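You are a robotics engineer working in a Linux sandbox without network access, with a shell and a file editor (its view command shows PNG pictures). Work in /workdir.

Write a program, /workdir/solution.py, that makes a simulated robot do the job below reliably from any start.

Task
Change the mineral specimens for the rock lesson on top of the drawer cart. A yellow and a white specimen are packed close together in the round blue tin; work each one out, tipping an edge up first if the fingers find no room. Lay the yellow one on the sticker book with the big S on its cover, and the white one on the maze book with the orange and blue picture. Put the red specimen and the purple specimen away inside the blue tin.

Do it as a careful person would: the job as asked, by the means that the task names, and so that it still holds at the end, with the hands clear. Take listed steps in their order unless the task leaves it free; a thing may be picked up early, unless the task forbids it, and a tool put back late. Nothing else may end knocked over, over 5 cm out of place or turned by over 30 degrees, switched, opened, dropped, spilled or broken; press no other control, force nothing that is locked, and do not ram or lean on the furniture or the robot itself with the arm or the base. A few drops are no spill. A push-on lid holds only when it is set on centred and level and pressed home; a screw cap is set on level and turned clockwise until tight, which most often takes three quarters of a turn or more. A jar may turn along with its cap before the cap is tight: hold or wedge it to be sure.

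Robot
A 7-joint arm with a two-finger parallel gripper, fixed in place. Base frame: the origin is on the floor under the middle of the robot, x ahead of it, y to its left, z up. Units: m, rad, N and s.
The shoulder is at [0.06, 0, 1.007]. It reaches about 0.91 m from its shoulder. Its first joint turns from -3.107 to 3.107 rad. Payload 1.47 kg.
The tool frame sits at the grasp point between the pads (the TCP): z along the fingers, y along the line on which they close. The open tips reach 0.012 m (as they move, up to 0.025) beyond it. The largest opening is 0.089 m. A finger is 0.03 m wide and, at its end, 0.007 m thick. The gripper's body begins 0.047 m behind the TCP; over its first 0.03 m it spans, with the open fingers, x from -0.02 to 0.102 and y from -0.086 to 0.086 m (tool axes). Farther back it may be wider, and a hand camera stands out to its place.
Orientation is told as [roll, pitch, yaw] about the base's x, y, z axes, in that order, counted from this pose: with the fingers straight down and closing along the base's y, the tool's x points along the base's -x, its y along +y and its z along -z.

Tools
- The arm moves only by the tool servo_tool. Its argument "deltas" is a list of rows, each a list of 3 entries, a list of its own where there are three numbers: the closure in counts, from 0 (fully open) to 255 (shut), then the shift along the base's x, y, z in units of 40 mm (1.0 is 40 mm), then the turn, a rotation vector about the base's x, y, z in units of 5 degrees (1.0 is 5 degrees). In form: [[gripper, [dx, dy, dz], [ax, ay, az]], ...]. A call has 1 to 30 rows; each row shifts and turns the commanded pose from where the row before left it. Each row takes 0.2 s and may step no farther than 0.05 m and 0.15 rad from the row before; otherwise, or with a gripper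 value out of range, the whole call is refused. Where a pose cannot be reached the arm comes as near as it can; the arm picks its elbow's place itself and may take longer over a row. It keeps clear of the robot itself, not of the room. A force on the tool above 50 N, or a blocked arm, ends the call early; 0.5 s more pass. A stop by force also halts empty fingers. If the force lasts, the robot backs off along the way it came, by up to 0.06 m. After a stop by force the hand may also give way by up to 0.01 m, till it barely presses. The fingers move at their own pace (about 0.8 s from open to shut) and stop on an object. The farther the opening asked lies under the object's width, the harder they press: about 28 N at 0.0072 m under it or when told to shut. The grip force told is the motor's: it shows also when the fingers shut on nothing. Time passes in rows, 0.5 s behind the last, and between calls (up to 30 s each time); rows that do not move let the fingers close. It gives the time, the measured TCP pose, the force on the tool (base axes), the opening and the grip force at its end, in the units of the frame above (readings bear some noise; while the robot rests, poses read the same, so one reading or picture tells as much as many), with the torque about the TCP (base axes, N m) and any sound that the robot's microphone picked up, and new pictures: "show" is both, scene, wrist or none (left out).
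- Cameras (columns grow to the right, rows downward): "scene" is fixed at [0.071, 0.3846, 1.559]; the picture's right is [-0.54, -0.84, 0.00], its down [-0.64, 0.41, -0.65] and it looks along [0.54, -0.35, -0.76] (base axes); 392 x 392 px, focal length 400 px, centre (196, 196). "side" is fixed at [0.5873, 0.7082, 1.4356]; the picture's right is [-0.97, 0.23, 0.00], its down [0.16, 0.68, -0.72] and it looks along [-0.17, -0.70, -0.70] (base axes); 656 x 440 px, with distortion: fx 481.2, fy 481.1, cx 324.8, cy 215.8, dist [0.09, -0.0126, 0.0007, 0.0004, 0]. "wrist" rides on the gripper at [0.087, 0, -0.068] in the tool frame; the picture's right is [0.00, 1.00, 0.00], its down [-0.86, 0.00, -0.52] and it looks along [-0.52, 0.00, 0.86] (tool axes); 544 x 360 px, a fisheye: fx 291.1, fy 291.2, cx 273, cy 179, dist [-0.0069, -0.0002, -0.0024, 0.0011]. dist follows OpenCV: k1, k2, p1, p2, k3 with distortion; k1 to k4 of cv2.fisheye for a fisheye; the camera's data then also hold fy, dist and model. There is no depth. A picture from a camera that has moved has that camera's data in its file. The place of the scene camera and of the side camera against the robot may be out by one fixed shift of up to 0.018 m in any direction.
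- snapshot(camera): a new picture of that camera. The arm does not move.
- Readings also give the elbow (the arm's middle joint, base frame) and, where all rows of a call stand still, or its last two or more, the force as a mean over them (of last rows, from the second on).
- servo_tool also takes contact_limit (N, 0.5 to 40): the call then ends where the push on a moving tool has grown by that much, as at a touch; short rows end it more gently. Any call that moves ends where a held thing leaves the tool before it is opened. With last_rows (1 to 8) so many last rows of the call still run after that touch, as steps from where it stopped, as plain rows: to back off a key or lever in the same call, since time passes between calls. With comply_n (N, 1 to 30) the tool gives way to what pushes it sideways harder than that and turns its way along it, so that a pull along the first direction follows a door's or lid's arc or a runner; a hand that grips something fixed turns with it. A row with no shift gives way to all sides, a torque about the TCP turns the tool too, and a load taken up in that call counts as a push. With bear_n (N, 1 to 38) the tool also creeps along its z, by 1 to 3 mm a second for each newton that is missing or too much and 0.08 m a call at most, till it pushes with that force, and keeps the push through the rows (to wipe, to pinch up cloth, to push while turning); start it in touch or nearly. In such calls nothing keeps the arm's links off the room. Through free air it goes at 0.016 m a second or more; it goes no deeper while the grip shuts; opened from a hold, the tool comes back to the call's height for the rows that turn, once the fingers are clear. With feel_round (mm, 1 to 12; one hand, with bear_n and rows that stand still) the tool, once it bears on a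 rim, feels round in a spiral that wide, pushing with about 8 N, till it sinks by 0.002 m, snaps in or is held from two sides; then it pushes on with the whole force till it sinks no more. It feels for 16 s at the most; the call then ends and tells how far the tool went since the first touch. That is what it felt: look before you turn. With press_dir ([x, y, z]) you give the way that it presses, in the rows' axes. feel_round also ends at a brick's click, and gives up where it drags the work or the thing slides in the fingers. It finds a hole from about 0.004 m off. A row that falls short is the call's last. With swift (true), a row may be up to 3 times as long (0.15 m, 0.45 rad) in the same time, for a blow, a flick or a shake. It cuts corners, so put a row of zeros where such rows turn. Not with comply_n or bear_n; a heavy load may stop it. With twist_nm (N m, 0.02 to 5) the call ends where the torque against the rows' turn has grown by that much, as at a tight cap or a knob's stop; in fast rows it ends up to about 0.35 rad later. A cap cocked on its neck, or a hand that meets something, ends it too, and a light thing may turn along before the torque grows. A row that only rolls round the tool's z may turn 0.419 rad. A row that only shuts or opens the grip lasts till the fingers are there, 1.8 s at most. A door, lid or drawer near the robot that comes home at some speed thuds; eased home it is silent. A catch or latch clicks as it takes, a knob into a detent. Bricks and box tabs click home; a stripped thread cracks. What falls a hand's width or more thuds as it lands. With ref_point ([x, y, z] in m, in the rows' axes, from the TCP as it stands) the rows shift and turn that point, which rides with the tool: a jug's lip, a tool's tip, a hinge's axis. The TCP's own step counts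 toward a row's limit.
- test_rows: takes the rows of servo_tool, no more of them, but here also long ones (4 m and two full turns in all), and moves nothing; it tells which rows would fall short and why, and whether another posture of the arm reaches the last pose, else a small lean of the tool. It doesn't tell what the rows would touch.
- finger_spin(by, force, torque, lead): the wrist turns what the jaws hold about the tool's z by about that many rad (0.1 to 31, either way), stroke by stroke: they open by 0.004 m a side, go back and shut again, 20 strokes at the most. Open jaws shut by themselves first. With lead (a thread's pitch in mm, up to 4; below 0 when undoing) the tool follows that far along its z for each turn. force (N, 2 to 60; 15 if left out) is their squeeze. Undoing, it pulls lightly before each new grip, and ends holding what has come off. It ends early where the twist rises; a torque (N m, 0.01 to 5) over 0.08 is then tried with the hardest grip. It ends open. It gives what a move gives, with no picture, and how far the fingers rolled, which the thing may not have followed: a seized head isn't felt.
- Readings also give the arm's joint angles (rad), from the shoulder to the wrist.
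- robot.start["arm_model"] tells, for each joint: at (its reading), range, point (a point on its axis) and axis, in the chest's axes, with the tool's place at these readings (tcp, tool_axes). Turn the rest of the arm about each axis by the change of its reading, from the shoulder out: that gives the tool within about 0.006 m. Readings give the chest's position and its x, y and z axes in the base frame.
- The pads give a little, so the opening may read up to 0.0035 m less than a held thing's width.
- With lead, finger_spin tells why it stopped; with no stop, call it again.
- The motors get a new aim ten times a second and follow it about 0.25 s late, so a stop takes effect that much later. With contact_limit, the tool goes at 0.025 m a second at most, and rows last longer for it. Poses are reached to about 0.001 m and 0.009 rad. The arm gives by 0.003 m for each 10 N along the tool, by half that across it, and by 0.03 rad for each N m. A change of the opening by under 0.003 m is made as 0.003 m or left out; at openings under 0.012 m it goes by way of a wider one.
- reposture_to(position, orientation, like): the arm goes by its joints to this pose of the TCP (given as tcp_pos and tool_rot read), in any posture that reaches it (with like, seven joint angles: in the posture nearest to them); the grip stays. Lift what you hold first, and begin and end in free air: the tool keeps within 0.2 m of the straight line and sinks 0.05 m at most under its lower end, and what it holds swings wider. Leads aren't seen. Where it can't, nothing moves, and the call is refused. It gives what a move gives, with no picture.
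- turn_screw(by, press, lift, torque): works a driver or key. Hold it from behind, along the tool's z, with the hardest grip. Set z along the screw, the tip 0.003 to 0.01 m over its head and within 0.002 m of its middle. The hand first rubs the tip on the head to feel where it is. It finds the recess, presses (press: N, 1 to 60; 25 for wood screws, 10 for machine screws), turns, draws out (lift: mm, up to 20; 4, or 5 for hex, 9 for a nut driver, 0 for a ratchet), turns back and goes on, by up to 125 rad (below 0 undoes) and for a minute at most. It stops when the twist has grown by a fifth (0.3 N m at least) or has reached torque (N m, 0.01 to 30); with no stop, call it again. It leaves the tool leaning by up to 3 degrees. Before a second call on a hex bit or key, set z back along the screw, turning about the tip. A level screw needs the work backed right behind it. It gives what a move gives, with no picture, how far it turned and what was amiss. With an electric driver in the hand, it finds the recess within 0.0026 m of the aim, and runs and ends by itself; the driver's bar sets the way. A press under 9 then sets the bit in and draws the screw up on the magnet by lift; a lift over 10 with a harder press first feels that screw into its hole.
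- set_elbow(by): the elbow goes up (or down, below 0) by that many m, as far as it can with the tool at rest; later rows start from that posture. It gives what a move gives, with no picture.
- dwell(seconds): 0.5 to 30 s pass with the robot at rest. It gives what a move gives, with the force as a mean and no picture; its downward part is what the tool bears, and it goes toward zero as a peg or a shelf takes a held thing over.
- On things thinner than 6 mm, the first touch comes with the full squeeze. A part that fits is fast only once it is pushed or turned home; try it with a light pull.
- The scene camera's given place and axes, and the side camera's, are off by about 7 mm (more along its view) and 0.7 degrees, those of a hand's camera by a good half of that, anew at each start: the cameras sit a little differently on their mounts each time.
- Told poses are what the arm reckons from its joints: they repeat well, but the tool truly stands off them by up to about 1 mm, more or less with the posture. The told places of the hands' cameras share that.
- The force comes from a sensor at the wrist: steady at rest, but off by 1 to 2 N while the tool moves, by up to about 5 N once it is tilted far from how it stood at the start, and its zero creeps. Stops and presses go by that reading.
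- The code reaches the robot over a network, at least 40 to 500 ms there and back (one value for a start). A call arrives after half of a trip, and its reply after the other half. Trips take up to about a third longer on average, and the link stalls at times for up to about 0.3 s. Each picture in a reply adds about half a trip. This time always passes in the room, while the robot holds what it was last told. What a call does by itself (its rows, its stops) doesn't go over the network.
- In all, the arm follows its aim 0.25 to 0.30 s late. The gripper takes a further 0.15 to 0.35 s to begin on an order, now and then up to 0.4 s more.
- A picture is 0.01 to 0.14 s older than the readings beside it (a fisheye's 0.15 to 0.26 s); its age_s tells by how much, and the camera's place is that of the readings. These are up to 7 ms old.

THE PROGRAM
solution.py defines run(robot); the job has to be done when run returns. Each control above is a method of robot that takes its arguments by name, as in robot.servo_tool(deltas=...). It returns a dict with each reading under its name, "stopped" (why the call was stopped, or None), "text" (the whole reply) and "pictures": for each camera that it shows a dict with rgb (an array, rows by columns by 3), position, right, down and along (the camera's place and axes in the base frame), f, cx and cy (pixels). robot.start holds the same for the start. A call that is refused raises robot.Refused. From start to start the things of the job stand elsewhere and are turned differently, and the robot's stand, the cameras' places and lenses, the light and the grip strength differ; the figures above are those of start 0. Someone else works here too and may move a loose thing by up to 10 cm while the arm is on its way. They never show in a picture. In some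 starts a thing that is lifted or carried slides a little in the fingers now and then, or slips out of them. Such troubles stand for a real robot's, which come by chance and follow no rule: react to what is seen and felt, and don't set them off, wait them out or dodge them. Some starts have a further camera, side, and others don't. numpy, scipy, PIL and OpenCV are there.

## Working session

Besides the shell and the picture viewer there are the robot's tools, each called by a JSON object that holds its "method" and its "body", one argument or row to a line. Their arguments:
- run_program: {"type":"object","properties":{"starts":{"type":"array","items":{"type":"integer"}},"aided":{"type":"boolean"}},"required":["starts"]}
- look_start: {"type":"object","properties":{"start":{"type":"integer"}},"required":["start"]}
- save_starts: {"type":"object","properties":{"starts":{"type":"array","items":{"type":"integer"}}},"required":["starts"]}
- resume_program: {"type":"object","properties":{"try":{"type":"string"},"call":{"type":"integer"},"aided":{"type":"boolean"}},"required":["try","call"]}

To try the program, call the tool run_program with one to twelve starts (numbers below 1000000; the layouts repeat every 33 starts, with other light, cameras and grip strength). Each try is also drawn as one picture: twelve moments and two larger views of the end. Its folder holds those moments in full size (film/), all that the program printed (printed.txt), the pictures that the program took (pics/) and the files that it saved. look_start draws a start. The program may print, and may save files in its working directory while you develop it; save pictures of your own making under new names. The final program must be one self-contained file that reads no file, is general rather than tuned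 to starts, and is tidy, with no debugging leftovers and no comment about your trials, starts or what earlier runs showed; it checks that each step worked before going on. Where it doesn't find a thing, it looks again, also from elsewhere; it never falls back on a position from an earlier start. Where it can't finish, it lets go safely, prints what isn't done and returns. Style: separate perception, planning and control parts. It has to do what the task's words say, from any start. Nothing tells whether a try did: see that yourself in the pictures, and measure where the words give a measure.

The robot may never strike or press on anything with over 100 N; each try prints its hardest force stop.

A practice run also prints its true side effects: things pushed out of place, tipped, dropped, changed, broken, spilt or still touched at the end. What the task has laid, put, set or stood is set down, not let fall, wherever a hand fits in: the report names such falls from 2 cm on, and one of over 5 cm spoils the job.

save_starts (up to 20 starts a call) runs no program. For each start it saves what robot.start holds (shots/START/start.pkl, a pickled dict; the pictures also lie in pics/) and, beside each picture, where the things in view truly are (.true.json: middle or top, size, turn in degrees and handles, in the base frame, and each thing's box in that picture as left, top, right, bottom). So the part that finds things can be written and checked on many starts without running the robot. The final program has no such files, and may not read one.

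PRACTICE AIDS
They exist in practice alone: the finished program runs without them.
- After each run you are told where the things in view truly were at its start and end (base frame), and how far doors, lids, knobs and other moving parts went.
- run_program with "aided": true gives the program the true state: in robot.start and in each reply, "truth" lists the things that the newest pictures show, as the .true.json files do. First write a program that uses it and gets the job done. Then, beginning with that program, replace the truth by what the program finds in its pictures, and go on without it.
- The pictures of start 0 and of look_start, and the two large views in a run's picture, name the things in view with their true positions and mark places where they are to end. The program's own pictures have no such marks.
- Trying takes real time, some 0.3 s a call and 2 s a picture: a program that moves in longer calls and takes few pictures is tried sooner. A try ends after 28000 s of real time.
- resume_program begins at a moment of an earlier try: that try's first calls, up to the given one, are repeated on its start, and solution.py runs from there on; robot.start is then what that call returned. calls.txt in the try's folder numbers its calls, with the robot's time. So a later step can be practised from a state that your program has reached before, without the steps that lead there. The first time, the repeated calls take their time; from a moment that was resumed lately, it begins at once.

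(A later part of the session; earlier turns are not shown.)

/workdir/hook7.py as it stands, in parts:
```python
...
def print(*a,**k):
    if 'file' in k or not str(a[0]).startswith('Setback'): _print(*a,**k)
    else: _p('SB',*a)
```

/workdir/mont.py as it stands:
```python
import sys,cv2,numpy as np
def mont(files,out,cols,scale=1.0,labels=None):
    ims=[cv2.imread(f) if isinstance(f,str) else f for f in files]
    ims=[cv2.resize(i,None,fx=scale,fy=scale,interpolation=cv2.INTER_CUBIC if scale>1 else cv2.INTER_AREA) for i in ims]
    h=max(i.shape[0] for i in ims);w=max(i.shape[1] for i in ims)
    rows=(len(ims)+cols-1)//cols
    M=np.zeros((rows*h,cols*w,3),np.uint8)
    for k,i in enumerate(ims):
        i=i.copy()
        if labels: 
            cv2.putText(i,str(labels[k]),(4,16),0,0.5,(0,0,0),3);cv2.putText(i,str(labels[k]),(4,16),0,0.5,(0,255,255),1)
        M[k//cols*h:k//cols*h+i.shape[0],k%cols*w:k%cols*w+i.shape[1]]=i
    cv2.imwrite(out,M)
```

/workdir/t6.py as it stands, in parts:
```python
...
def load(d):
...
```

```bash
cd /workdir && cat src/p1_perception.py; cat src/p9_debug.py; cat hook7.py; cat ed.py
```

```text
# ---------------------------------------------------------------------------
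# Perception
# ---------------------------------------------------------------------------

WOOD_RGB = np.array([0.77, 0.685, 0.54])  # the cart's top serves as the colour standard
STONE_AREA = 0.0013


class Picture:
    """A picture with its camera's geometry; `mount` corrects the camera's told pose."""

    def __init__(self, data, mount=np.zeros(6)):
        self.data = data
        self.rgb = cv2.GaussianBlur(np.asarray(data["rgb"], np.float32) / 255, (0, 0), 0.7)
        told = np.array([data["right"], data["down"], data["along"]], float)
        self.position = np.array(data["position"], float) + mount[:3] @ told
        self.axes = Rotation.from_rotvec(mount[3:]).as_matrix() @ told
        self.gain = np.ones(3)

    def rays(self, xy, z):
        """Points of a level plane in the camera's axes."""
        points = np.concatenate([xy, np.full_like(xy[..., :1], z)], -1)
        return (points - self.position) @ self.axes.T

    def pixels(self, xy, z):
        x, y, depth = np.moveaxis(self.rays(xy, z), -1, 0)
        lens, k = self.data, self.data.get("dist")
        if lens.get("model") == "fisheye":
            radius = np.hypot(x, y) + 1e-12
            angle = np.arctan2(radius, depth)
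            scale = angle * np.polyval([*k[::-1], 1], angle ** 2) / radius
            x, y = x * scale, y * scale
        else:
            x, y = x / np.maximum(depth, 1e-3), y / np.maximum(depth, 1e-3)
            if k is not None:
                r2 = np.minimum(x * x + y * y, 2)
                scale = np.polyval([k[4], k[1], k[0], 1], r2)
                x, y = (x * scale + 2 * k[2] * x * y + k[3] * (r2 + 2 * x * x),
                        y * scale + 2 * k[3] * x * y + k[2] * (r2 + 2 * y * y))
        return (np.float32(x * lens["f"] + lens["cx"]),
                np.float32(y * lens.get("fy", lens["f"]) + lens["cy"]))

    def slide(self, xy, z, new_z):
        """Move points along their lines of sight to another height."""
        eye = self.position
        return eye[:2] + (xy - eye[:2]) * (new_z - eye[2]) / (z - eye[2])

    def balance(self, cart):
        """Take out colour cast and exposure by the look of the cart's wood."""
        view = TopView(self, cart, CART_HALF, CART_Z, 0.004)
        if view.wood.sum() > 50:
            self.gain = self.gain * WOOD_RGB / np.median(view.rgb[view.wood], 0)
        return self


def grid(centre, half, cell):
    counts = np.round(np.broadcast_to(half, 2) / cell)
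    lines = [c + np.arange(-n, n + 1) * cell for c, n in zip(centre, counts)]
    return np.stack(np.meshgrid(*lines, indexing="ij"), -1)


class TopView:
    """A picture laid out on a level plane, as if seen from straight above."""

    def __init__(self, picture, centre, half, z, cell):
        self.picture, self.z, self.cell = picture, z, cell
        self.xy = grid(centre, half, cell)
        seen = cv2.remap(picture.rgb, *picture.pixels(self.xy, z), cv2.INTER_LINEAR)
        self.rgb = np.float32(seen * picture.gain)
        self.hue, self.sat, self.val = cv2.split(cv2.cvtColor(self.rgb, cv2.COLOR_RGB2HSV))

    def coloured(self, hue_from, hue_to, sat, val):
        return (((self.hue - hue_from) % 360 < hue_to - hue_from)
                & (self.sat > sat) & (self.val > val))

    def excess(self, first, second):
        """How much one colour channel exceeds another, whatever the brightness."""
        first, second = (self.rgb[..., "rgb".index(name)] for name in (first, second))
        return (first - second) / (self.val + 1e-3)

    @property
    def wood(self):
        return self.coloured(24, 65, 0.15, 0.35) & (self.sat < 0.5)

    def at(self, z):
        return self.picture.slide(self.xy, self.z, z)

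    def morph(self, mask, operation, radius):
        reach = max(1, round(radius / self.cell))
        disc = np.uint8(length(grid((0, 0), reach, 1)) <= reach + 0.3)
        return cv2.morphologyEx(np.uint8(mask), operation, disc) > 0

    def share(self, mask, stencil):
        """For each cell, the share of the stencil round it that lies on the mask."""
        weights = np.float32(stencil) / stencil.sum()
        return cv2.filter2D(np.float32(mask), -1, weights, borderType=cv2.BORDER_CONSTANT)

    def peak(self, score):
        return score.max(), self.xy[np.unravel_index(score.argmax(), score.shape)]

    def contour(self, mask):
        found, _ = cv2.findContours(np.uint8(mask), cv2.RETR_EXTERNAL, cv2.CHAIN_APPROX_NONE)
        columns, rows = np.vstack(found)[:, 0].T
        return self.xy[rows, columns]


def patches(mask):
    count, labels = cv2.connectedComponents(np.uint8(mask))
    return [labels == k for k in range(1, count)]


def convex_outline(points):
    hull = cv2.convexHull(np.float32(points * 1000))
    return cv2.approxPolyDP(hull, 0.2, True)[:, 0].astype(float) / 1000


def find_cart(picture, centre, half, cell):
    """The middle of the wooden rectangle that is the cart's top, or None."""
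    view = TopView(picture, centre, half, CART_Z, cell)
    strip = 10 * cell
    stencil = grid((0, 0), CART_HALF + strip, cell)
    wood, edges = view.wood, []
    for axis in (0, 1):
        beside = abs(stencil[..., 1 - axis]) < CART_HALF[1 - axis]
        for side in (-1, 1):
            beyond = side * stencil[..., axis] - CART_HALF[axis]
            edges.append(view.share(wood, beside & (beyond < 0) & (beyond > -strip))
                         - view.share(wood, beside & (beyond > 0)))
    best, middle = view.peak(np.prod(np.maximum(edges, 0.01), 0) ** 0.25)
    return middle if best > 0.2 else None


def find_book(picture, name, cart):
    """The book whose cover design fits the picture best, or None."""
    view = TopView(picture, cart, CART_HALF + 0.05, BOOK_Z[name], 0.0025)
    cover = view.coloured(225, 325, 0.1, 0.15) & (view.val < 0.68)
    pale = (view.sat < 0.32) & (view.val > 0.55) & (view.excess("r", "b") < 0.19)
    orange = view.coloured(5, 30, 0.55, 0.4)
    stencil = grid((0, 0), 0.095, view.cell)

    def fit(angle):
        book = Book(name, np.zeros(2), angle)
        panel = book.in_field(stencil, PANEL)
        score = view.share(cover, (book.distance(stencil) < 0) & ~panel)
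        if name == "maze book":
            score = (2 * score + view.share(pale, book.in_field(stencil, SKY))
                     + 2 * view.share(orange, book.in_field(stencil, HILLS))) / 5
        else:
            lettered = pale | view.coloured(38, 60, 0.38, 0.4)
            score = (2 * score + view.share(lettered, panel)) / 3 - view.share(orange, panel)
        return (*view.peak(score), angle)

    angle = max(map(fit, np.arange(0, 360, 10) * DEG), key=lambda found: found[0])[2]
    score, centre, angle = max(map(fit, angle + np.arange(-8, 9) * DEG), key=lambda found: found[0])
    return Book(name, centre, angle) if score > 0.6 else None


def find_tin(picture, cart):
    """The tin's middle, from the lines of sight that graze its wall, or None."""
    def blue(view):
        return view.morph(view.coloured(195, 232, 0.42, 0.08), cv2.MORPH_OPEN, 0.001)

    wide = TopView(picture, cart, CART_HALF + 0.02, TIN_RIM_Z, 0.003)
    disc = length(grid((0, 0), TIN_OUTER, wide.cell)) < TIN_OUTER
    filled, centre = wide.peak(wide.share(blue(wide), disc))
    if filled < 0.25:
        return None
    view = TopView(picture, centre, 0.11, TIN_RIM_Z, 0.0007)
    top = view.contour(max(patches(blue(view)), key=np.sum))
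    run = picture.slide(top, TIN_RIM_Z, CART_Z) - top

    def miss(middle):
        along = np.clip(((middle - top) * run).sum(1) / (length(run) ** 2 + 1e-12), 0, 1)
        return length(top + run * along[:, None] - middle) - TIN_OUTER

    centre = max(grid(centre, 0.03, 0.003).reshape(-1, 2), key=lambda c: (abs(miss(c)) < 0.003).sum())
    centre = least_squares(miss, centre, loss="cauchy", f_scale=0.001, x_scale=0.001).x
    grazing = (abs(miss(centre)) < 0.0025).sum() * view.cell
    return centre if grazing > 2 * TIN_OUTER else None


def stone_mask(view, colour, world):
    """Cells of the specimen's colour, and cells where the background looks much like it."""
    sticker, maze = world.books["sticker book"], world.books["maze book"]
    page = view.at(BOOK_Z["sticker book"])
    in_tin = world.in_tin(view.at(TIN_RIM_Z))
    beside_cart = world.off_cart(view.at(CART_Z)) > -0.004
    if colour == "yellow":
        alike = sticker.in_field(page, PANEL)
        loose = strict = view.coloured(38, 75, 0.35, 0.12) & (view.excess("g", "b") > 0.31)
        tinned = view.coloured(30, 110, 0.35, 0.08)
    elif colour == "white":
        titles = sticker.in_field(page, TITLE, 0.003) | maze.in_field(page, TITLE, 0.003)
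        alike = sticker.in_field(page, PANEL, 0.005) | titles
        loose = (view.sat < 0.15) & (view.val > 0.42) & (view.excess("g", "r") < 0.055) & ~beside_cart
        strict = loose & np.where(titles, view.val > 0.64, view.excess("g", "b") < 0.035)
        tinned = (view.sat < 0.45) & (view.excess("r", "b") < 0.14) & (view.val > 0.16)
        tinned &= ~view.coloured(245, 300, 0.2, 0)
    elif colour == "red":
        alike = maze.in_field(page, HILLS, 0.012) | beside_cart
        loose = view.coloured(-20, 25, 0.5, 0.12)
        strict = view.coloured(-10, 17, 0.68, 0.25)
        tinned = view.coloured(-60, 25, 0.45, 0.05) | view.coloured(255, 300, 0.5, 0) & (view.val < 0.15)
    else:
        on_sticker = sticker.distance(page) < 0.004
        alike = on_sticker | (maze.distance(page) < 0.004)
        loose = tinned = view.coloured(243, 300, 0.22, 0.15)
        strict = loose & (view.excess("b", "g") * view.val > np.where(on_sticker, 0.21, 0.15))
    return np.select([in_tin, alike], [tinned, strict], loose), alike & ~in_tin


def find_stone(picture, colour, world, centre, half, cell):
    """The specimen of that colour within a rectangle of the cart, or None."""
    view = TopView(picture, centre, half, TIN_FLOOR_Z + STONE_WAIST, cell)
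    mask, alike = stone_mask(view, colour, world)
    solid = view.morph(mask & (world.off_cart(view.xy) < 0.015), cv2.MORPH_OPEN, 0.006)
    cores = [core for core in patches(solid) if core.sum() * cell ** 2 > 0.25 * STONE_AREA]
    last = world.stones.get(colour)

    def likelihood(core):
        size = core.sum() * cell ** 2 / STONE_AREA
        middle = view.xy[core].mean(0)
        thickness = 2 * cell * cv2.distanceTransform(np.uint8(core), cv2.DIST_L2, 5).max()
        extent = 2 * length(view.xy[core] - middle).max()
        shape = min(1, size, 1.5 / size) * min(1, thickness / 0.028) * min(1, 0.065 / extent) ** 2
        stayed = last is not None and length(middle - last.centre) < 0.02
        return shape * (1 - 0.55 * alike[core].mean()) * (1.5 if stayed else 1)

    core = max(cores, key=likelihood, default=None)
    if core is None or likelihood(core) < 0.15:
        return None
    near = np.where(alike, view.morph(core, cv2.MORPH_DILATE, 0.003),
                    view.morph(core, cv2.MORPH_DILATE, 0.009))
    whole = max(patches(view.morph(mask & near, cv2.MORPH_OPEN, 0.001)), key=np.sum)
    return Stone(convex_outline(view.contour(whole)), view.z)


def merge_views(pictures, stones):
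    """One true outline from the same specimen in three pictures. How far its outermost
    points shift from picture to picture tells how high they lie."""
    z, around = stones[0].z, direction(BEARINGS).T
    eyes = np.array([picture.position for picture in pictures])[:, None]
    points = np.array([stone.outline[(stone.outline @ around.T).argmax(0)] for stone in stones])
    drift = (eyes[..., :2] - points) / (eyes[..., 2:] - z)
    reach, rate = (((values - values.mean(0)) * around).sum(-1) for values in (points, drift))
    rise = median_filter(-(reach * rate).sum(0) / (rate ** 2 + 1e-6).sum(0), 5, mode="wrap")
    heights = np.clip(z + rise, CART_Z, CART_Z + 0.06)
    corners = (points + drift * (heights - z)[:, None]).mean(0)
    return Stone(convex_outline(corners), heights.mean(), heights, measured=True)


def still_there(picture, colour, world):
    """Whether the specimen shows where it was last seen, as far as the tin's wall does not hide it."""
    stone = world.stones[colour]
    view = TopView(picture, stone.centre, 0.04, stone.z + 0.004, 0.001)
    hidden = world.in_tin(view.at(TIN_RIM_Z)) != world.in_tin(stone.centre)
    shown, _ = stone_mask(view, colour, world)
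    return (shown | hidden)[stone.distance(view.xy) < -0.005].mean() > 0.3


def goal_in_place(picture, goal, world):
    """Whether the tin or a book still hides the wood where it was last seen."""
    if goal == "tin":
        view = TopView(picture, world.tin, TIN_OUTER, TIN_RIM_Z, 0.001)
        covered = length(view.xy - world.tin) < TIN_OUTER
    else:
        book = world.books[goal]
        view = TopView(picture, book.centre, 0.1, BOOK_Z[goal], 0.001)
        covered = (book.distance(view.xy) < -0.004) & ~book.in_field(view.xy, PANEL)
    bare = view.morph(view.wood & (view.hue < 43) & covered, cv2.MORPH_OPEN, 0.002)
    return bare.sum() < 0.05 * covered.sum()


def track_print(pictures, book, reach):
    """Corners of a cover's print, each as a list of (picture number, line of sight)."""
    z, patch = BOOK_Z[book.name], 11
    views = [TopView(picture, book.centre, 0.13, z, 0.0007) for picture in pictures]
    greys = [cv2.GaussianBlur(view.rgb.mean(-1), (0, 0), 0.7) for view in views]
    inside = np.uint8(book.distance(views[0].xy) < -0.008)
    corners = cv2.goodFeaturesToTrack(greys[0], 25, 0.03, 10, mask=inside, blockSize=9)

    def summit(before, at, after):
        return (before - after) / (2 * (before - 2 * at + after) - 1e-9)

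    for column, row in [] if corners is None else corners[:, 0].astype(int):
        def window(grey, half):
            return grey[row - half:row + half + 1, column - half:column + half + 1]

        track = []
        for number, (view, grey) in enumerate(zip(views, greys)):
            match = cv2.matchTemplate(window(grey, patch + reach), window(greys[0], patch),
                                      cv2.TM_CCOEFF_NORMED)
            _, best, _, (j, i) = cv2.minMaxLoc(match)
            if best > 0.85 and 0 < i < 2 * reach and 0 < j < 2 * reach:
                shift = np.array([i + summit(*match[i - 1:i + 2, j]), j + summit(*match[i, j - 1:j + 2])])
                point = view.xy[row, column] + (shift - reach) * view.cell
                track.append((number, view.picture.rays(point, z)))
        if len(track) > 1:
            yield track


def fit_mount(shots, books):
    """How the hand camera truly sits: the correction that makes all views of the covers agree."""
    mount = np.zeros(6)
    for reach in (30, 12, 5):
        pictures = [Picture(shot, mount) for shot in shots]
        tracks = [(BOOK_Z[book.name], track) for book in books
                  for track in track_print(pictures, book, reach)]
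        if len(tracks) < 8:
            return None
        sightings = [(k, z, *sight) for k, (z, track) in enumerate(tracks) for sight in track]
        corner, height, number, ray = map(np.array, zip(*sightings))
        told = [Picture(shot) for shot in shots]
        told_axes = np.array([picture.axes for picture in told])[number]
        told_eye = np.array([picture.position for picture in told])[number]

        def scatter(trial):
            eye = told_eye + trial[:3] @ told_axes
            sight = np.einsum("ni,nij->nj", ray @ Rotation.from_rotvec(trial[3:]).as_matrix(), told_axes)
            hits = (eye + sight * ((height - eye[:, 2]) / sight[:, 2])[:, None])[:, :2]
            means = np.stack([np.bincount(corner, hit) / np.bincount(corner) for hit in hits.T], 1)
            return (hits - means[corner]).ravel()

        mount = least_squares(lambda m: np.r_[scatter(m) / 0.0005, m[:3] / 0.005, m[3:] / 0.01],
                              mount, loss="soft_l1", x_scale=0.001).x
    well_seen = (np.bincount(number) >= 6).sum() >= len(shots) - 1
    return mount if well_seen and np.median(abs(scatter(mount))) < 0.0004 else None


# ---- development harness (not part of the final program)
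import pickle, traceback, time as _time
_F=open('dbg.txt','a'); _LOG=[]
def _p(*a): print(*a,file=_F,flush=True)
def _fmt(v):
    if isinstance(v,Pose): return 'Pose(%s yaw %.0f lean %.0f)'%(np.round(v.tip,4),v.yaw/DEG,v.lean/DEG)
    if isinstance(v,Grasp): return 'Grasp(%s in %.0f open %.4f w %.4f cost %.2f)'%(_fmt(v.pose),1e3*length(v.pose.tip-v.entry.tip),v.opening,v.width,v.cost)
    if isinstance(v,Stone): return 'Stone(%s z %.4f) %s'%(np.round(v.centre,4),v.z,' '.join('%.0f'%h for h in (v.heights[::4]-CART_Z)*1e3))
    if isinstance(v,np.ndarray): return str(np.round(v,4))
    if isinstance(v,tuple): return ' '.join(map(_fmt,v))
    return str(v)
def _wrap(name):
    f=globals()[name]
    def g(*a,**k):
        t=_time.process_time(); r=f(*a,**k); _p('  *',name,[x for x in a if isinstance(x,str)],'->',_fmt(r),'%.1fs'%(_time.process_time()-t))
        if name.startswith('plan_'):
            w=a[0]; _LOG.append((name,dict(cart=w.cart,tin=w.tin,books={n:(b.centre,b.angle) for n,b in w.books.items()},stones={n:(s.outline,s.z,s.heights,s.measured) for n,s in w.stones.items()},colour=a[1])))
        if name=='fit_mount': _LOG.append((name,r))
        return r
    globals()[name]=g
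for _n in ('plan_grasp','plan_placing','plan_tipping','plan_swinging','still_there','goal_in_place','fit_mount','merge_views','in_the_way'): _wrap(_n)
class _Spy:
    def __init__(s,r): s.r=r; s.start=r.start; s.Refused=r.Refused; s.n=0; s.T={}; s.truth(r.start)
    def truth(s,l):
        for t in l.get('truth') or []:
            k=t['name'].split()[0]
            if k in('pyrite','quartz','jasper','amethyst','notions','sticker','puzzle'):
                v=(t['centre'],t['yaw'],t['tilt'])
                if s.T.get(k)!=v: _p('      truth',k,*v)
                s.T[k]=v
    def servo_tool(s,**k):
        l=s.r.servo_tool(**k); s.n+=1
        _p(s.n,'t',l['time_s'],len(k['deltas']),'rows',{a:b for a,b in k.items() if a!='deltas'} or '',l['tcp_pos'],np.round(np.degrees(l['tool_rot'])).astype(int),'g',k['deltas'][0][0],l['gripper_width'],l['finger_force'],l['ft_force'],'J7',l['joint angles'][6],(l['stopped'] or '')[:70],' '*60,'JJ',l['joint angles'],*[x[:130] for x in l['text'].splitlines() if 'out of reach' in x])
        s.truth(l); return l
    def snapshot(s,**k):
        l=s.r.snapshot(**k); s.n+=1; _p(s.n,'snap',k['camera']); s.truth(l)
        d=dict(l['pictures'][k['camera']]); d['rgb']=cv2.imencode('.png',np.asarray(d['rgb']))[1]; _LOG.append(('snap',s.n,d,dict(s.T))); return l
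    def __getattr__(s,n):
        f=getattr(s.r,n)
        def g(**k):
            s.n+=1; _p(s.n,n,k); l=f(**k); _p('   ->',l['time_s'],l['tcp_pos'],l['tool_rot'],'JJ',l['joint angles']); return l
        return g
_run=run
def run(robot):
    try: _run(_Spy(robot))
    except Exception: _p(traceback.format_exc()); raise
    finally: pickle.dump(_LOG,open('log.pkl','wb'))

_put=Job.put; _cnt={}; _R=[]
def _put2(self,pose,goal):
    colour,grasp=self.held
    if not _R: _R.append(np.random.default_rng(int(abs(self.mount).sum()*1e9)%100000))
    rng=_R[0]; _cnt[colour]=_cnt.get(colour,0)+1
    if _cnt[colour]>2: return _put(self,pose,goal)
    arm=self.arm; path=off_the_wall(plan_carry(self.world,colour,grasp,arm.pose,pose),arm.width,self.world)
    near=[i for i,p in enumerate(path) if length(p.tip[:2]-self.world.tin)<0.1 and i>0] or list(range(len(path)))
    k=int(rng.choice(near)); k=max(0,k-1)
    if k>18: arm.follow(path[:k-8]); path=path[k-8:]; k=8
    rows=sum((arm.rows_to(p) for p in path[:k+4]),[])
    c=int(round(255*(1-arm.opening/FULL_OPENING)))
    _p('RIGDROP',colour,k)
    arm.state=self.robot.servo_tool(deltas=[[c if i<k else c-24,(s/0.04).tolist(),(t/(5*DEG)).tolist()] for i,(s,t) in enumerate(rows)])
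    arm.aim_at_reading(); arm.rest(); self.check_hold(); return _put(self,pose,goal)
Job.put=_put2
_print=print
def print(*a,**k):
    if 'file' in k or not str(a[0]).startswith('Setback'): _print(*a,**k)
    else: _p('SB',*a)
def sub(f,a,b,n=1):
    p='/workdir/src/'+{0:'p0_head.py',1:'p1_perception.py',2:'p2_planning.py',3:'p3_control.py',9:'p9_debug.py'}[f]
    s=open(p).read()
    if isinstance(a,tuple):
        i=s.index(a[0]); j=s.index(a[1],i) if a[1] else len(s); s=s[:i]+b+s[j:]
    else:
        assert s.count(a)==n,(s.count(a),a); s=s.replace(a,b)
    open(p,'w').write(s)
```

```bash
cd /workdir && cat t27.py; cat rep.py; cat rep4.py; cat seg.sh; ls runs | tail -30; python t27.py 032_start71:86 032_start76:86
```

```text
from dv import *
import sys
def state(run,call,half=0.1,centre=None):
    r=Run(run); k=0; best=None
    for e in r.L:
        if e[0]=='snap': n=e[1]
        if e[0].startswith('plan_'):
            if e[0]=='plan_grasp' and n<=call: best=(k,n)
            k+=1
    k,n=best; w=r.world(k); c=r.plans[k][1]['colour']
    v=TopView(r.pic(n),(w.tin+w.stones[c].centre)/2,half,CART_Z+0.018,half/200); im=bgr(v).copy()
    px=lambda p:np.int32(((p-v.xy[0,0])/v.cell)[:,::-1])
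    for st in w.stones.values(): cv2.polylines(im,[px(st.outline)],True,(0,255,0),1)
    cv2.polylines(im,[px(w.tin+TIN_INNER*direction(BEARINGS).T)],True,(0,255,255),1)
    cv2.polylines(im,[px(np.array([[w.wall,-1],[w.wall,1]]))],False,(0,0,255),1)
    g=plan_grasp(w,c)
    if g:
        for s in(-1,1): cv2.polylines(im,[cv2.convexHull(px(g.pose.tip[:2]+finger_outline(s,s*(g.width/2+.002),g.pose.lean)@axes(g.pose.yaw)))],True,(255,0,255),1)
    print(run,n,c,r.snaps[n][3][KN[c]],'h',np.round((w.stones[c].heights[::6]-CART_Z)*1e3).astype(int))
    return im
if __name__=='__main__':
    a=[x.split(':') for x in sys.argv[1:]]
    mont([state(r,int(c)) for r,c in a],'m.png',3,1,[f'{r[4:]}@{c}' for r,c in a])
import sys,glob,re
for d in sorted(glob.glob(f'runs/{sys.argv[1]}_start*'),key=lambda d:int(re.findall(r'start(\d+)',d)[0])):
    o=[]; L=open(d+'/dbg.txt').read().splitlines(); T={}
    for i,l in enumerate(L):
        if m:=re.search(r"plan_grasp \['(\w)\w+'\] -> (?:None|.*yaw (\S+) lean (\d+).* w (\S+) cost (\S+)\))",l):
            o.append(f"\n    {m[1]}:none" if m[2] is None else f"| {m[1]} {m[2]}/{m[3]} w{float(m[4])*1e3:.0f} c{float(m[5]):.1f}")
        elif 'plan_placing' in l and ('None' in l or 'cart' in l): o.append('P:'+('None' if 'None' in l else 'cart'))
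        elif 'plan_tipping' in l: o.append('TIP')
        elif 'plan_swinging' in l: o.append('noswing' if 'None' in l else 'SWING')
        elif l.startswith('seat'): o.append('s'+l[5:])
        elif 'slid_in' in l: pass
        elif '-> False' in l or 'fit_mount [] -> None' in l: o.append(l.split()[1]+'!')
        elif 'Traceback' in l: o.append('CRASH '+L[-2])
        elif 'held thing left' in l:
            j=i+1
            while j<len(L) and 'truth' in L[j]:
                k=L[j].split()[1]; p=eval(re.search(r'\[.*\]',L[j])[0]); o.append('SLIP@%s %s from %s to %s'%(l.split()[0],k[:3],T[k],p)); j+=1
            if j==i+1: o.append('SLIP@'+l.split()[0])
        elif 'stopped' in l and ' 14 rows' not in l and ' 13 rows' not in l: o.append('stop@%s z%s'%(l.split()[0],re.search(r', (\S+)\]',l)[1]))
        if 'truth' in l: T[l.split()[1]]=eval(re.search(r'\[.*\]',l)[0])
    print(d[14:],' '.join(o)[:600])
import sys,re,glob,numpy as np
KN={'w':'quartz','y':'pyrite','r':'jasper','p':'amethyst'}
for d in sorted(glob.glob(f'runs/{sys.argv[1]}_start*'),key=lambda d:int(re.findall(r'start(\d+)',d)[0])):
  o=d[14:]+':'; T={}; last=None; n=0
  for l in open(d+'/dbg.txt'):
    if l[0].isdigit(): n=l.split()[0]
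    if ' truth ' in l:
        m=re.search(r'truth (\w+) (\[.*\]) (\S+) (\S+)',l); T[m[1]]=(np.array(eval(m[2])),float(m[3]),float(m[4]))
    if m:=re.search(r"plan_grasp \['(\w)\w+'\] -> (?:None|.*cost (\S+)\))",l):
        t=T['notions']
        if last and (np.linalg.norm(t[0]-last[0])>0.005 or abs((t[1]-last[1]+180)%360-180)>4): o+=' <tin %.0fmm %.0fdeg @%s>'%(1e3*np.linalg.norm(t[0]-last[0]),(t[1]-last[1]+180)%360-180,n)
        last=t; o+=' '+m[1]+('-' if m[2] is None else '%.0f'%float(m[2]))
    elif 'plan_swinging' in l and 'None' not in l: o+='S'
    elif 'plan_tipping' in l: o+='T'
    elif 'plan_placing' in l and "'cart'" in l: o+='c'
    elif l.startswith('RIGDROP'): o+='D'
    elif l.startswith('SB') and not(o[-1]=='D' and 'slipped' in l): o+='!'+('slip' if 'slipped' in l else '_'.join(l.split()[4:7]))+'@'+n
    elif 'Traceback' in l: o+='CRASH'
  print(o)
awk -v a=$2 -v b=$3 '/^[0-9]+ /{n=$1} n>=a&&n<=b' /workdir/runs/$1/dbg.txt | grep -v snap | grep -v " 1 rows  " | grep -v merge_views | sed 's/contact_limit/cl/; s/stopped in row/STOP/; s/ J7 [^ ]*//' | cut -c1-135
023_start46
023_start47
023_start50
023_start51
023_start52
023_start66
024_start51
025_start51
026_start44
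026_start52
027_start51
028_start44
029_start46
029_start51
029_start67
029_start68
029_start69
029_start70
029_start72
029_start74
029_start77
029_start78
030_start70
031_start46
032_start71
032_start73
032_start75
032_start76
032_start80
032_start81
032_start71 85 white ([0.599, 0.15, 0.809], 124.0, 64) h [27 25 25 24 24 19 12  9 12 17 23 16 16 16 15]
032_start76 85 white ([0.57, 0.145, 0.803], -46.0, 152) h [14 13 19 21 18 21 28 28 28 24  8 10 12 12 13]
```

View /workdir/m.png

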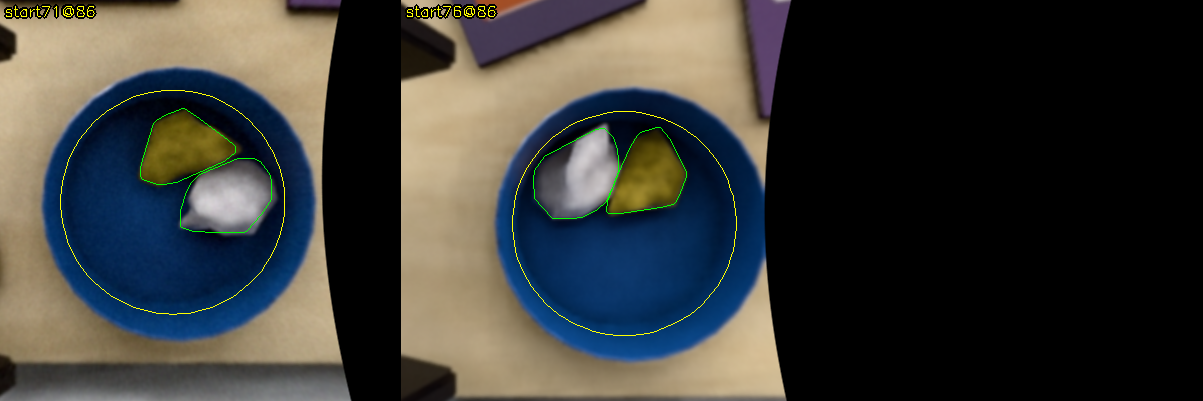

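```bash
cd /workdir && python rep4.py 032; cat dv.py; sh seg.sh 032_start71 60 150
```

```text
71: y0D y7 w1 w1cD y- w-S <tin 6mm -1deg @103> y- w-S <tin 12mm -1deg @121> y- w-S <tin 11mm -3deg @139> y15 w-S <tin 8mm 2deg @157> y19 w-T y7 w16D y6 w14 w12S w10S w9S w8S w8S w2D w8 r0D p2D
73: y0D y5 w0 w0cD y5S y10T y6 w7D y15 w12S y17 w-S y- w-S <tin 16mm -2deg @198> y- w-S <tin 10mm 2deg @216> y- w-T y8 w11 w7S w3S w1D w8S w4S w3S w3 r2D <tin 12mm 2deg @464> r18!reaches_the_red@464 r17!missed_the_red@497 r-!find_no_room@519 r-!find_no_room@541 r-!find_no_room@563 r-!find_no_room@585 r-!find_no_room@607 r-!find_no_room@629 r-!find_no_room@652 r-!find_no_room@674 r-!find_no_room@696 r-!find_no_room@718 r-!find_no_room@740 p-0D p0D p1!slip@837 p0
75: y0D y0D y11 r3T y11 r3 r3cD y7!missed_the_yellow@169 y9!reaches_the_yellow@192 y9!reaches_the_yellow@214 y9c y0 w0D w4S w2D w6S w5S w6S w6S w6!rode_up_a@465 w12!rode_up_a@490 w17!lost_the_white@518 w16!missed_the_white@542 w17!rode_up_a@566 w20!rode_up_a@590 w16!lost_the_white@616 r2D r0 p0 w16!rode_up_a@733 p0 w21!rode_up_a@772 p0 w22!lost_the_white@815 p0 w24!lost_the_white@857 p0 w20c p0D
76: y0D y4 w0 w0cD y28 w-S <tin 13mm 0deg @103> y24 w-S <tin 18mm -2deg @121> y17 w-S <tin 16mm -2deg @139> y14 w-S <tin 10mm 0deg @160> y8 w-T y8S y7D y5 w6 w7S w4S w2!lost_the_white@307 w4S w1D w0 r1D r2D r1 p0D p1D p0
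80: y0D <tin 5mm -4deg @51> y- w23T y- w25T y- w-T y- w-!find_no_room@105 y- w-!find_no_room@118 y- w-!find_no_room@131 y- w-!find_no_room@144 y- w-!find_no_room@157 y- w-!find_no_room@170 y- w-!find_no_room@183 y- w-!find_no_room@196 y- w-!find_no_room@209 y- w-!find_no_room@222 w- y-S <tin 13mm 0deg @253> w33 y-S <tin 12mm 1deg @271> w- y-S <tin 12mm 1deg @289> w- y-S <tin 13mm -1deg @307> w- y-S <tin 14mm 1deg @325> w- y-!find_no_room@325 w- y-!find_no_room@338 w- y-!find_no_room@351 w- y-!find_no_room@364 w- y-!find_no_room@377 w- y-!find_no_room@390 w- y-!find_no_room@403 w- y-!find_no_room@416 w- y-!find_no_room@429 r1 w-!find_no_room@460 r1 w-!find_no_room@491 r1D p0D
81: y0D y11 w0 w0cD y- w6T y9 w6S y24 w6T <tin 13mm -4deg @137> y8 w4S y14 w6T <tin 12mm -2deg @173> y7 w4S y5 w3S y1D y6 w11 w6S w4S w1D w0 r2D p1D
from sol import *
import pickle,glob,re,time
from mont import mont
KN={'yellow':'pyrite','white':'quartz','red':'jasper','purple':'amethyst'}
class Run:
    def __init__(s,d):
        s.d=d; L=pickle.load(open(f'runs/{d}/log.pkl','rb')); s.L=L
        s.mount=[e[1] for e in L if e[0]=='fit_mount'][-1]
        s.snaps={e[1]:e for e in L if e[0]=='snap' and e[2].get('model')=='fisheye'}
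        s.plans=[e for e in L if e[0].startswith('plan_')]
        s.cart=s.plans[0][1]['cart']
    def pic(s,n):
        d=dict(s.snaps[n][2]); d['rgb']=cv2.imdecode(d['rgb'],1); return Picture(d,s.mount).balance(s.cart)
    def overviews(s): return [n for n,e in s.snaps.items() if e[2]['position'][2]>1.2]
    def true_world(s,n):
        T=s.snaps[n][3]
        return World(s.cart,np.array(T['notions'][0][:2]),{b:Book(b,np.array(T[k][0][:2]),T[k][1]*DEG) for b,k in(('maze book','puzzle'),('sticker book','sticker'))}),{c:np.array(T[k][0][:2]) for c,k in KN.items()}
    def world(s,i):
        w=s.plans[i][1]; return World(w['cart'],w['tin'],{n:Book(n,*b) for n,b in w['books'].items()},{n:Stone(*v) for n,v in w['stones'].items()})
def bgr(v): return cv2.cvtColor(np.uint8(np.clip(v.rgb,0,1)*255),cv2.COLOR_RGB2BGR)
def fmt(v):
    if isinstance(v,Pose): return 'Pose(%s yaw %.0f lean %.0f)'%(np.round(v.tip,4),v.yaw/DEG,v.lean/DEG)
    if isinstance(v,Grasp): return 'Grasp(%s open %.4f w %.4f cost %.2f)'%(fmt(v.pose),v.opening,v.width,v.cost)
60 t 89.2 3 rows  [0.5991, 0.0409, 0.8819] [  0  26 -90] g 0 0.0889 0.0 [-0.3, -1.1, 0.0]                                              
  * plan_grasp ['white'] -> Grasp(Pose([0.6213 0.1196 0.797 ] yaw 10 lean 4) in 2 open 0.0495 w 0.0345 cost 0.84) 0.2s
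63 t 93.5 2 rows  [0.5989, 0.0412, 0.8818] [  0  26 -90] g 113 0.0497 0.0 [-0.3, -1.1, 0.0]                                            
64 t 97.2 14 rows  [0.6181, 0.1188, 0.8838] [ 0 -2 10] g 113 0.0497 0.0 [-0.3, -0.2, -0.3]                                             
65 t 102.4 22 rows {'cl': 3.5} [0.6181, 0.1192, 0.8198] [ 0 -2 10] g 113 0.0497 0.0 [-0.2, -0.4, 0.1]                                  
  * still_there ['white'] -> True 0.0s
68 t 105.5 2 rows {'cl': 3.5} [0.6193, 0.1187, 0.8198] [ 0 -4 10] g 144 0.0389 0.1 [-0.3, -0.3, -0.2]                                  
69 t 107.8 2 rows  [0.6194, 0.1187, 0.82] [ 0 -4 10] g 167 0.0353 16.3 [-0.3, -0.3, 0.1]                                               
70 t 109.4 4 rows  [0.6195, 0.1193, 0.8295] [ 0 -4 10] g 167 0.0353 16.4 [-0.3, -0.4, -1.0]                                            
      truth quartz [0.624, 0.12, 0.818] -175.0 0
  * plan_placing ['white', 'cart'] -> Pose([0.5999 0.2298 0.793 ] yaw 10 lean 4) 0.2s
RIGDROP white 5
71 t 112.1 9 rows  [0.6074, 0.1796, 0.8742] [ 0 -4 10] g 167 0.0389 0.0 [-0.3, -0.1, 0.0]                                              
      truth pyrite [0.574, 0.124, 0.805] -56.0 0
      truth quartz [0.599, 0.15, 0.809] 124.0 64
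      truth notions [0.601, 0.12, 0.81] -179.0 0
72 t 113.7 2 rows  [0.6073, 0.18, 0.8742] [ 0 -4 10] g 167 0.031 0.1 [-0.4, -0.1, 0.0]                                                 
SB Setback: the white specimen slipped out of the fingers.
74 t 117.6 10 rows  [0.4455, 0.1653, 1.1805] [0 0 0] g 0 0.0889 0.0 [-0.7, -0.3, 0.0]                                                  
77 t 123.2 13 rows  [0.5486, 0.0587, 0.8898] [  0  17 -91] g 0 0.0889 0.1 [-0.2, -0.7, 0.3]                                            
80 t 125.9 2 rows  [0.599, 0.0737, 0.9004] [  0   8 -90] g 0 0.0889 0.1 [-0.4, -0.6, 0.1]                                              
83 t 128.9 3 rows  [0.5993, 0.0453, 0.8812] [  0  26 -90] g 0 0.0889 0.1 [-0.4, -0.9, 0.0]                                             
  * plan_grasp ['yellow'] -> None 0.3s
  * plan_grasp ['white'] -> None 0.3s
  * in_the_way ['yellow'] -> None 0.3s
  * plan_swinging ['yellow'] -> Pose([0.5488 0.0763 0.798 ] yaw -60 lean 0) [0.0137 0.0149] 2.2s
86 t 135.4 2 rows  [0.5993, 0.0455, 0.8813] [  0  26 -90] g 100 0.054 0.0 [-0.4, -0.7, 0.0]                                            
87 t 137.4 6 rows  [0.5486, 0.0767, 0.884] [  0   0 -60] g 100 0.054 0.0 [-0.3, -0.2, -0.1]                                            
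88 t 142.3 21 rows {'cl': 3.5} [0.5487, 0.0768, 0.8209] [  0   0 -60] g 100 0.054 0.1 [-0.5, -0.3, -0.1]                               
89 t 145.3 11 rows {'cl': 3.5} [0.5621, 0.092, 0.8207] [  0   0 -60] g 100 0.0536 0.2 [-0.1, -0.7, -0.4]                               
      truth pyrite [0.576, 0.136, 0.805] -30.0 0
      truth quartz [0.602, 0.156, 0.809] 126.0 64
      truth notions [0.602, 0.126, 0.81] -180.0 0
91 t 148.3 6 rows  [0.5596, 0.0898, 0.8827] [  0   0 -60] g 100 0.054 0.0 [-0.4, -0.2, -0.3]                                           
92 t 151.1 10 rows  [0.4457, 0.1655, 1.178] [0 0 0] g 0 0.0889 0.0 [-0.2, 0.0, -0.2]                                                   
95 t 156.7 13 rows  [0.5504, 0.0642, 0.8883] [  0  17 -90] g 0 0.0889 0.1 [-0.4, -0.6, -0.4]                                           
98 t 159.2 2 rows  [0.601, 0.0791, 0.8998] [  0   8 -90] g 0 0.0889 0.1 [0.0, -0.5, 0.3]                                               
101 t 162.1 3 rows  [0.6005, 0.0519, 0.8811] [  0  26 -90] g 0 0.0889 0.1 [-0.2, -1.0, 0.1]                                            
  * plan_grasp ['yellow'] -> None 0.3s
  * plan_grasp ['white'] -> None 0.3s
  * in_the_way ['yellow'] -> None 0.3s
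  * plan_swinging ['yellow'] -> Pose([0.5294 0.1037 0.798 ] yaw -80 lean 0) [0.0195 0.0059] 1.6s
104 t 168.0 2 rows  [0.6006, 0.052, 0.8811] [  0  26 -90] g 100 0.054 0.0 [-0.2, -0.9, 0.1]                                            
105 t 169.6 4 rows  [0.5288, 0.1038, 0.8837] [  0   0 -80] g 100 0.054 0.1 [-0.4, -0.3, -0.1]                                          
106 t 174.6 21 rows {'cl': 3.5} [0.5287, 0.104, 0.82] [  0   0 -80] g 100 0.054 0.0 [-0.3, -0.4, 0.4]                                  
107 t 177.6 11 rows {'cl': 3.5} [0.549, 0.1091, 0.8207] [  0   0 -80] g 100 0.0536 0.1 [-1.0, -0.4, 0.2]                               
      truth pyrite [0.59, 0.143, 0.805] -26.0 0
      truth quartz [0.615, 0.164, 0.809] 129.0 64
      truth notions [0.612, 0.133, 0.81] 179.0 0
109 t 180.5 6 rows  [0.5457, 0.1083, 0.8822] [  0   0 -80] g 100 0.054 0.2 [-0.5, 0.0, -0.2]                                           
110 t 183.5 11 rows  [0.4458, 0.1641, 1.1786] [0 0 0] g 0 0.0889 0.1 [0.0, 0.1, -0.2]                                                  
113 t 189.9 13 rows  [0.5596, 0.0718, 0.8884] [  0  17 -90] g 0 0.0889 0.0 [-0.3, -0.4, -0.2]                                          
116 t 193.4 2 rows  [0.6093, 0.0868, 0.8997] [  0   8 -90] g 0 0.0889 0.1 [-0.2, -0.2, 0.5]                                            
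119 t 196.3 3 rows  [0.6098, 0.0588, 0.8811] [  0  26 -90] g 0 0.0889 0.1 [-0.2, -0.9, 0.0]                                            
  * plan_grasp ['yellow'] -> None 0.3s
  * plan_grasp ['white'] -> None 0.2s
  * in_the_way ['yellow'] -> None 0.2s
  * plan_swinging ['yellow'] -> Pose([0.5415 0.1113 0.798 ] yaw -80 lean 0) [0.0199 0.0052] 1.9s
122 t 202.4 2 rows  [0.6098, 0.0587, 0.8811] [  0  26 -90] g 100 0.054 0.2 [-0.2, -0.9, 0.1]                                           
123 t 204.1 4 rows  [0.5418, 0.111, 0.8834] [  0   0 -80] g 100 0.054 0.1 [-0.3, 0.0, 0.1]                                             
124 t 209.1 21 rows {'cl': 3.5} [0.541, 0.1114, 0.8206] [  0   0 -80] g 100 0.054 0.1 [-0.3, -0.2, 0.1]                                
125 t 212.1 11 rows {'cl': 3.5} [0.5607, 0.1165, 0.8207] [  0   0 -80] g 100 0.0536 0.0 [-0.6, -0.4, -0.3]                             
      truth pyrite [0.603, 0.15, 0.805] -21.0 1
      truth quartz [0.627, 0.172, 0.809] 131.0 64
      truth notions [0.62, 0.14, 0.81] 176.0 0
      truth pyrite [0.603, 0.15, 0.805] -22.0 0
127 t 215.2 6 rows  [0.5582, 0.1158, 0.8817] [  0   0 -80] g 100 0.054 0.1 [-0.2, 0.0, -0.1]                                           
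128 t 218.2 11 rows  [0.4435, 0.1656, 1.1776] [0 0 0] g 0 0.0889 0.2 [-0.1, 0.1, 0.0]                                                  
131 t 223.8 13 rows  [0.5619, 0.079, 0.8888] [  0  17 -90] g 0 0.0889 0.1 [-0.1, -0.6, 0.5]                                            
134 t 226.3 2 rows  [0.6119, 0.0938, 0.8997] [  0   8 -90] g 0 0.0889 0.0 [-0.3, -0.2, 0.5]                                            
137 t 229.1 3 rows  [0.6118, 0.0671, 0.8814] [  0  26 -90] g 0 0.0889 0.1 [-0.3, 0.0, 0.1]                                             
  * plan_grasp ['yellow'] -> Grasp(Pose([0.6058 0.1316 0.796 ] yaw -90 lean 0) in 4 open 0.0510 w 0.0410 cost 14.53) 0.3s
  * plan_grasp ['white'] -> None 0.2s
  * in_the_way ['yellow'] -> None 0.2s
  * plan_swinging ['yellow'] -> Pose([0.5496 0.1269 0.798 ] yaw -90 lean 0) [0.0197 0.0035] 1.7s
140 t 234.9 2 rows  [0.6122, 0.0655, 0.8814] [  0  26 -90] g 100 0.054 0.0 [-0.1, -0.6, -0.1]                                          
141 t 236.5 4 rows  [0.5497, 0.1251, 0.8837] [  0   0 -90] g 100 0.0536 0.0 [0.0, -0.3, 0.0]                                           
142 t 241.6 21 rows {'cl': 3.5} [0.5499, 0.1275, 0.8204] [  0   0 -90] g 100 0.054 0.1 [-0.2, 0.1, 0.1]                                
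143 t 244.6 11 rows {'cl': 3.5} [0.5695, 0.1298, 0.8209] [  0   0 -90] g 100 0.0536 0.1 [-0.3, 0.0, -0.1]                              
      truth pyrite [0.621, 0.151, 0.805] -14.0 0
      truth quartz [0.639, 0.178, 0.809] 148.0 64
      truth notions [0.627, 0.143, 0.81] 178.0 0
145 t 247.5 6 rows  [0.5663, 0.1291, 0.8828] [  0   0 -90] g 100 0.054 0.1 [-0.3, 0.1, 0.0]                                            
146 t 250.9 13 rows  [0.4447, 0.1645, 1.1789] [0 0 0] g 0 0.0889 0.0 [-0.3, 0.2, -0.3]                                                 
149 t 257.3 13 rows  [0.5597, 0.0811, 0.8896] [  0  17 -90] g 0 0.0889 0.0 [-0.1, -0.7, 0.5]                                           
```

```bash
cd /workdir && cat sim2.py; echo ------; cat t24.py; echo -----; cat t25.py; nproc; python -c "
import pickle;s=pickle.load(open('shapes.pkl','rb'));print(type(s),len(s))"
```

```text
import numpy as np,pickle
from sol import *
SH=pickle.load(open('shapes.pkl','rb'))
def rot(p,a):
    c,s=np.cos(a)[:,None],np.sin(a)[:,None]
    return np.stack([c*p[...,0]-s*p[...,1],s*p[...,0]+c*p[...,1]],-1)
cr=lambda a,b:a[...,0]*b[...,1]-a[...,1]*b[...,0]
perp=lambda a:np.stack([-a[...,1],a[...,0]],-1)
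def simulate(B,x,path,mu_p,mu_f,mu_t,T=0.5,dt=4e-4,ms=0.06,mt=0.05):
    """B: N,V,2 body outline; x: N,2; path(s)-> list of fingers (centre of face N,2 ; yaw N ; side) face normal = -side*y axis"""
    N=len(x); x=x.copy(); th=np.zeros(N); v=np.zeros((N,2)); w=np.zeros(N)
    X=np.zeros((N,2)); TH=np.zeros(N); V=np.zeros((N,2)); W=np.zeros(N)
    Is=ms*0.014**2; It=mt*0.05**2; k=8000; cd=12; ar=np.arange(N)
    E=np.roll(B,-1,1)-B; NB=-perp(E)/length(E)[...,None]; DB=(B*NB).sum(-1)
    def con(pen,n,vr,mu):
        vn=(vr*n).sum(-1); fn=np.where(pen>0,np.maximum(0,k*pen-cd*vn),0); t=perp(n); vt=(vr*t).sum(-1)
        return fn[:,None]*n-np.clip(vt*25,-mu*fn,mu*fn)[:,None]*t
    n=int(T/dt); prev=path(0); fmax=np.zeros(N)
    for i in range(n):
        cur=path(min(1,(i+1)/n*1.1)); P=x[:,None]+rot(B,th)
        F=np.zeros((N,2)); M=np.zeros(N); FT=np.zeros((N,2)); MT=np.zeros(N)
        for (c,a,side),(c0,a0,_) in zip(cur,prev):
            u=np.stack([np.cos(a),np.sin(a)],-1); nn=-side[:,None]*perp(u); vf=(c-c0)/dt; wf=(a-a0)/dt
            al=((P-c[:,None])*u[:,None]).sum(-1); dp=-((P-c[:,None])*nn[:,None]).sum(-1)
            dp=np.where((abs(al)<0.015-np.maximum(dp,0))&(dp<0.004),dp,-1); j=dp.argmax(1)
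            cs=[(dp[ar,j],nn,P[ar,j])]
            for e,d in((1,0),(-1,0),(1,.007),(-1,.007)):
                p=c+0.015*e*u-d*nn; pl=rot((p-x)[:,None],-th); ds=(pl*NB).sum(-1)-DB; j=ds.argmax(1)
                cs.append((-ds[ar,j],-rot(NB[ar,j][:,None],th)[:,0],p))
            for pen,m,p in cs:
                f=con(pen,m,v+w[:,None]*perp(p-x)-vf-wf[:,None]*perp(p-c),mu_p); F+=f; M+=cr(p-x,f); fmax=np.maximum(fmax,length(f))
        r=length(P-X[:,None]); j=r.argmax(1); p=P[ar,j]; m=-(p-X)/r[ar,j][:,None]
        f=con(r[ar,j]-TIN_INNER,m,v+w[:,None]*perp(p-x)-V-W[:,None]*perp(p-X),mu_f); F+=f; M+=cr(p-x,f); FT-=f; MT-=cr(p-X,f)
        vr=v-V-W[:,None]*perp(x-X); wr=w-W; c=0.008; s=np.maximum(np.sqrt((vr**2).sum(1)+(c*wr)**2),0.004)
        f=-(mu_f*ms*9.8/s)[:,None]*vr; mm=-mu_f*ms*9.8*c*c*wr/s; F+=f; M+=mm; FT-=f; MT-=mm+cr(x-X,f)
        q=(x-X)*ms/(ms+mt); c=0.04; vr=V+W[:,None]*perp(q); s=np.maximum(np.sqrt((vr**2).sum(1)+(c*W)**2),0.004)
        f=-(mu_t*(ms+mt)*9.8/s)[:,None]*vr; FT+=f; MT+=cr(q,f)-mu_t*(ms+mt)*9.8*c*c*W/s
        v+=F/ms*dt; w+=M/Is*dt; V+=FT/mt*dt; W+=MT/It*dt; x+=v*dt; th+=w*dt; X+=V*dt; TH+=W*dt; prev=cur
    return x,th,X,TH,fmax
def cases(keys,gaps,step=20):
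    out=[]
    for key in keys:
        o,h=SH[key]; b=Stone(o,0).border(24)
        for a in np.arange(0,360,step):
            B=b@axes(a*DEG)
            for g in gaps:
                x=0.02
                while length(B+(x,0)).max()<TIN_INNER-g-0.0002: x+=0.0002
                out.append((key,a,g,B,np.array([x,0]),np.roll(h,int(a/4))))
    return out
def world_of(B,x,h):
    w=World(np.array([0.8,0]),np.array([0.55,0.]),{}); w.stones['white']=Stone(convex_outline(B+x+w.tin),TIN_FLOOR_Z+h.mean(),TIN_FLOOR_Z+h,True); return w
------
from sim2 import *
import sys,time
cx=float(sys.argv[1]); rng=np.random.default_rng(0)
def W(c):
    w=world_of(*c[3:]); w.cart=np.array([cx,0]); return w
cost=lambda c:(g.cost if (g:=plan_grasp(W(c),'white')) else 99)
C=[]
for c in cases([('white',0),('white',66),('yellow',0)],(0,0.005)):
    b=rng.integers(90); C.append((*c[:3],c[3]@axes(b*4*DEG),c[4]@axes(b*4*DEG),np.roll(c[5],b)))
C=[c for c in C if cost(c)>3]; o=[len(C)]
for it in range(4):
    t=time.time(); P=[plan_swinging(W(c),'white') for c in C]; o.append('\n noplan %d (%.1fs) costs %s'%(sum(p is None for p in P),(time.time()-t)/len(C),['%s%d'%(c[0][0][0],cost(c)) for c,p in zip(C,P) if p is None]))
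    C=[c for c,p in zip(C,P) if p]; P=[p for p in P if p]; N=len(C)
    if not N: break
    B=np.array([c[3] for c in C]); x=np.array([c[4] for c in C])
    tip=np.array([p[0].tip[:2]-(0.55,0) for p in P])+rng.uniform(-1,1,(N,2))*0.0008; yaw=np.array([p[0].yaw for p in P]); d=np.array([p[1] for p in P])
    path=lambda s:[(tip+d*s+k*SWINGING_OPENING/2*direction(yaw+90*DEG).T,yaw,np.full(N,k)) for k in(-1,1)]+[(tip+d*s+k*(SWINGING_OPENING/2+0.007)*direction(yaw+90*DEG).T,yaw,np.full(N,-k)) for k in(-1,1)]
    xs,th,X,TH,_=simulate(B,x,path,np.full(N,.6),np.full(N,0.5),np.full(N,0.5),dt=2.5e-4); B2=rot(B,th)
    C=[(*c[:3],B2[i],xs[i]-X[i],np.roll(c[5],int(round(th[i]/DEG/4)))) for i,c in enumerate(C)]
    k=np.array([cost(c) for c in C]); o.append('tin %.0f/%.0f spin %s med %.1f left %d'%(length(X).max()*1e3,abs(TH).max()/DEG,np.percentile(abs(th)/DEG,[10,50,90]).round(),np.median(k),(k>3).sum()))
    C=[c for c,q in zip(C,k) if q>3]
    if not C: break
print(cx,*o,np.sort(k[k>3]).round())
-----
from dv import *
import sys
r=Run(sys.argv[1]); ims=[]; k=0
for e in r.L:
    if e[0]=='snap': n=e[1]
    if e[0].startswith('plan_'):
        if e[0]=='plan_swinging':
            c=e[1]['colour']; w=r.world(k); st=w.stones[c]; g=plan_swinging(w,c)
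            v=TopView(r.pic(n),w.tin,0.06,st.z,0.0004); im=bgr(v).copy()
            px=lambda p:np.int32(((p-v.xy[0,0])/v.cell)[:,::-1])
            cv2.polylines(im,[px(st.outline)],True,(0,255,0),1)
            cv2.polylines(im,[px(w.tin+TIN_INNER*direction(BEARINGS).T)],True,(0,255,255),1)
            if g:
              for s in(-1,1):
                for d,col in((0,(0,0,255)),(g[1],(255,0,255))):
                    cv2.polylines(im,[cv2.convexHull(px(g[0].tip[:2]+d+finger_outline(s,s*SWINGING_OPENING/2,g[0].lean)@axes(g[0].yaw)))],True,col,1)
            ims.append(im)
        k+=1
mont(ims[int(sys.argv[2]):int(sys.argv[3])],'m.png',4)
2
<class 'dict'> 9
```

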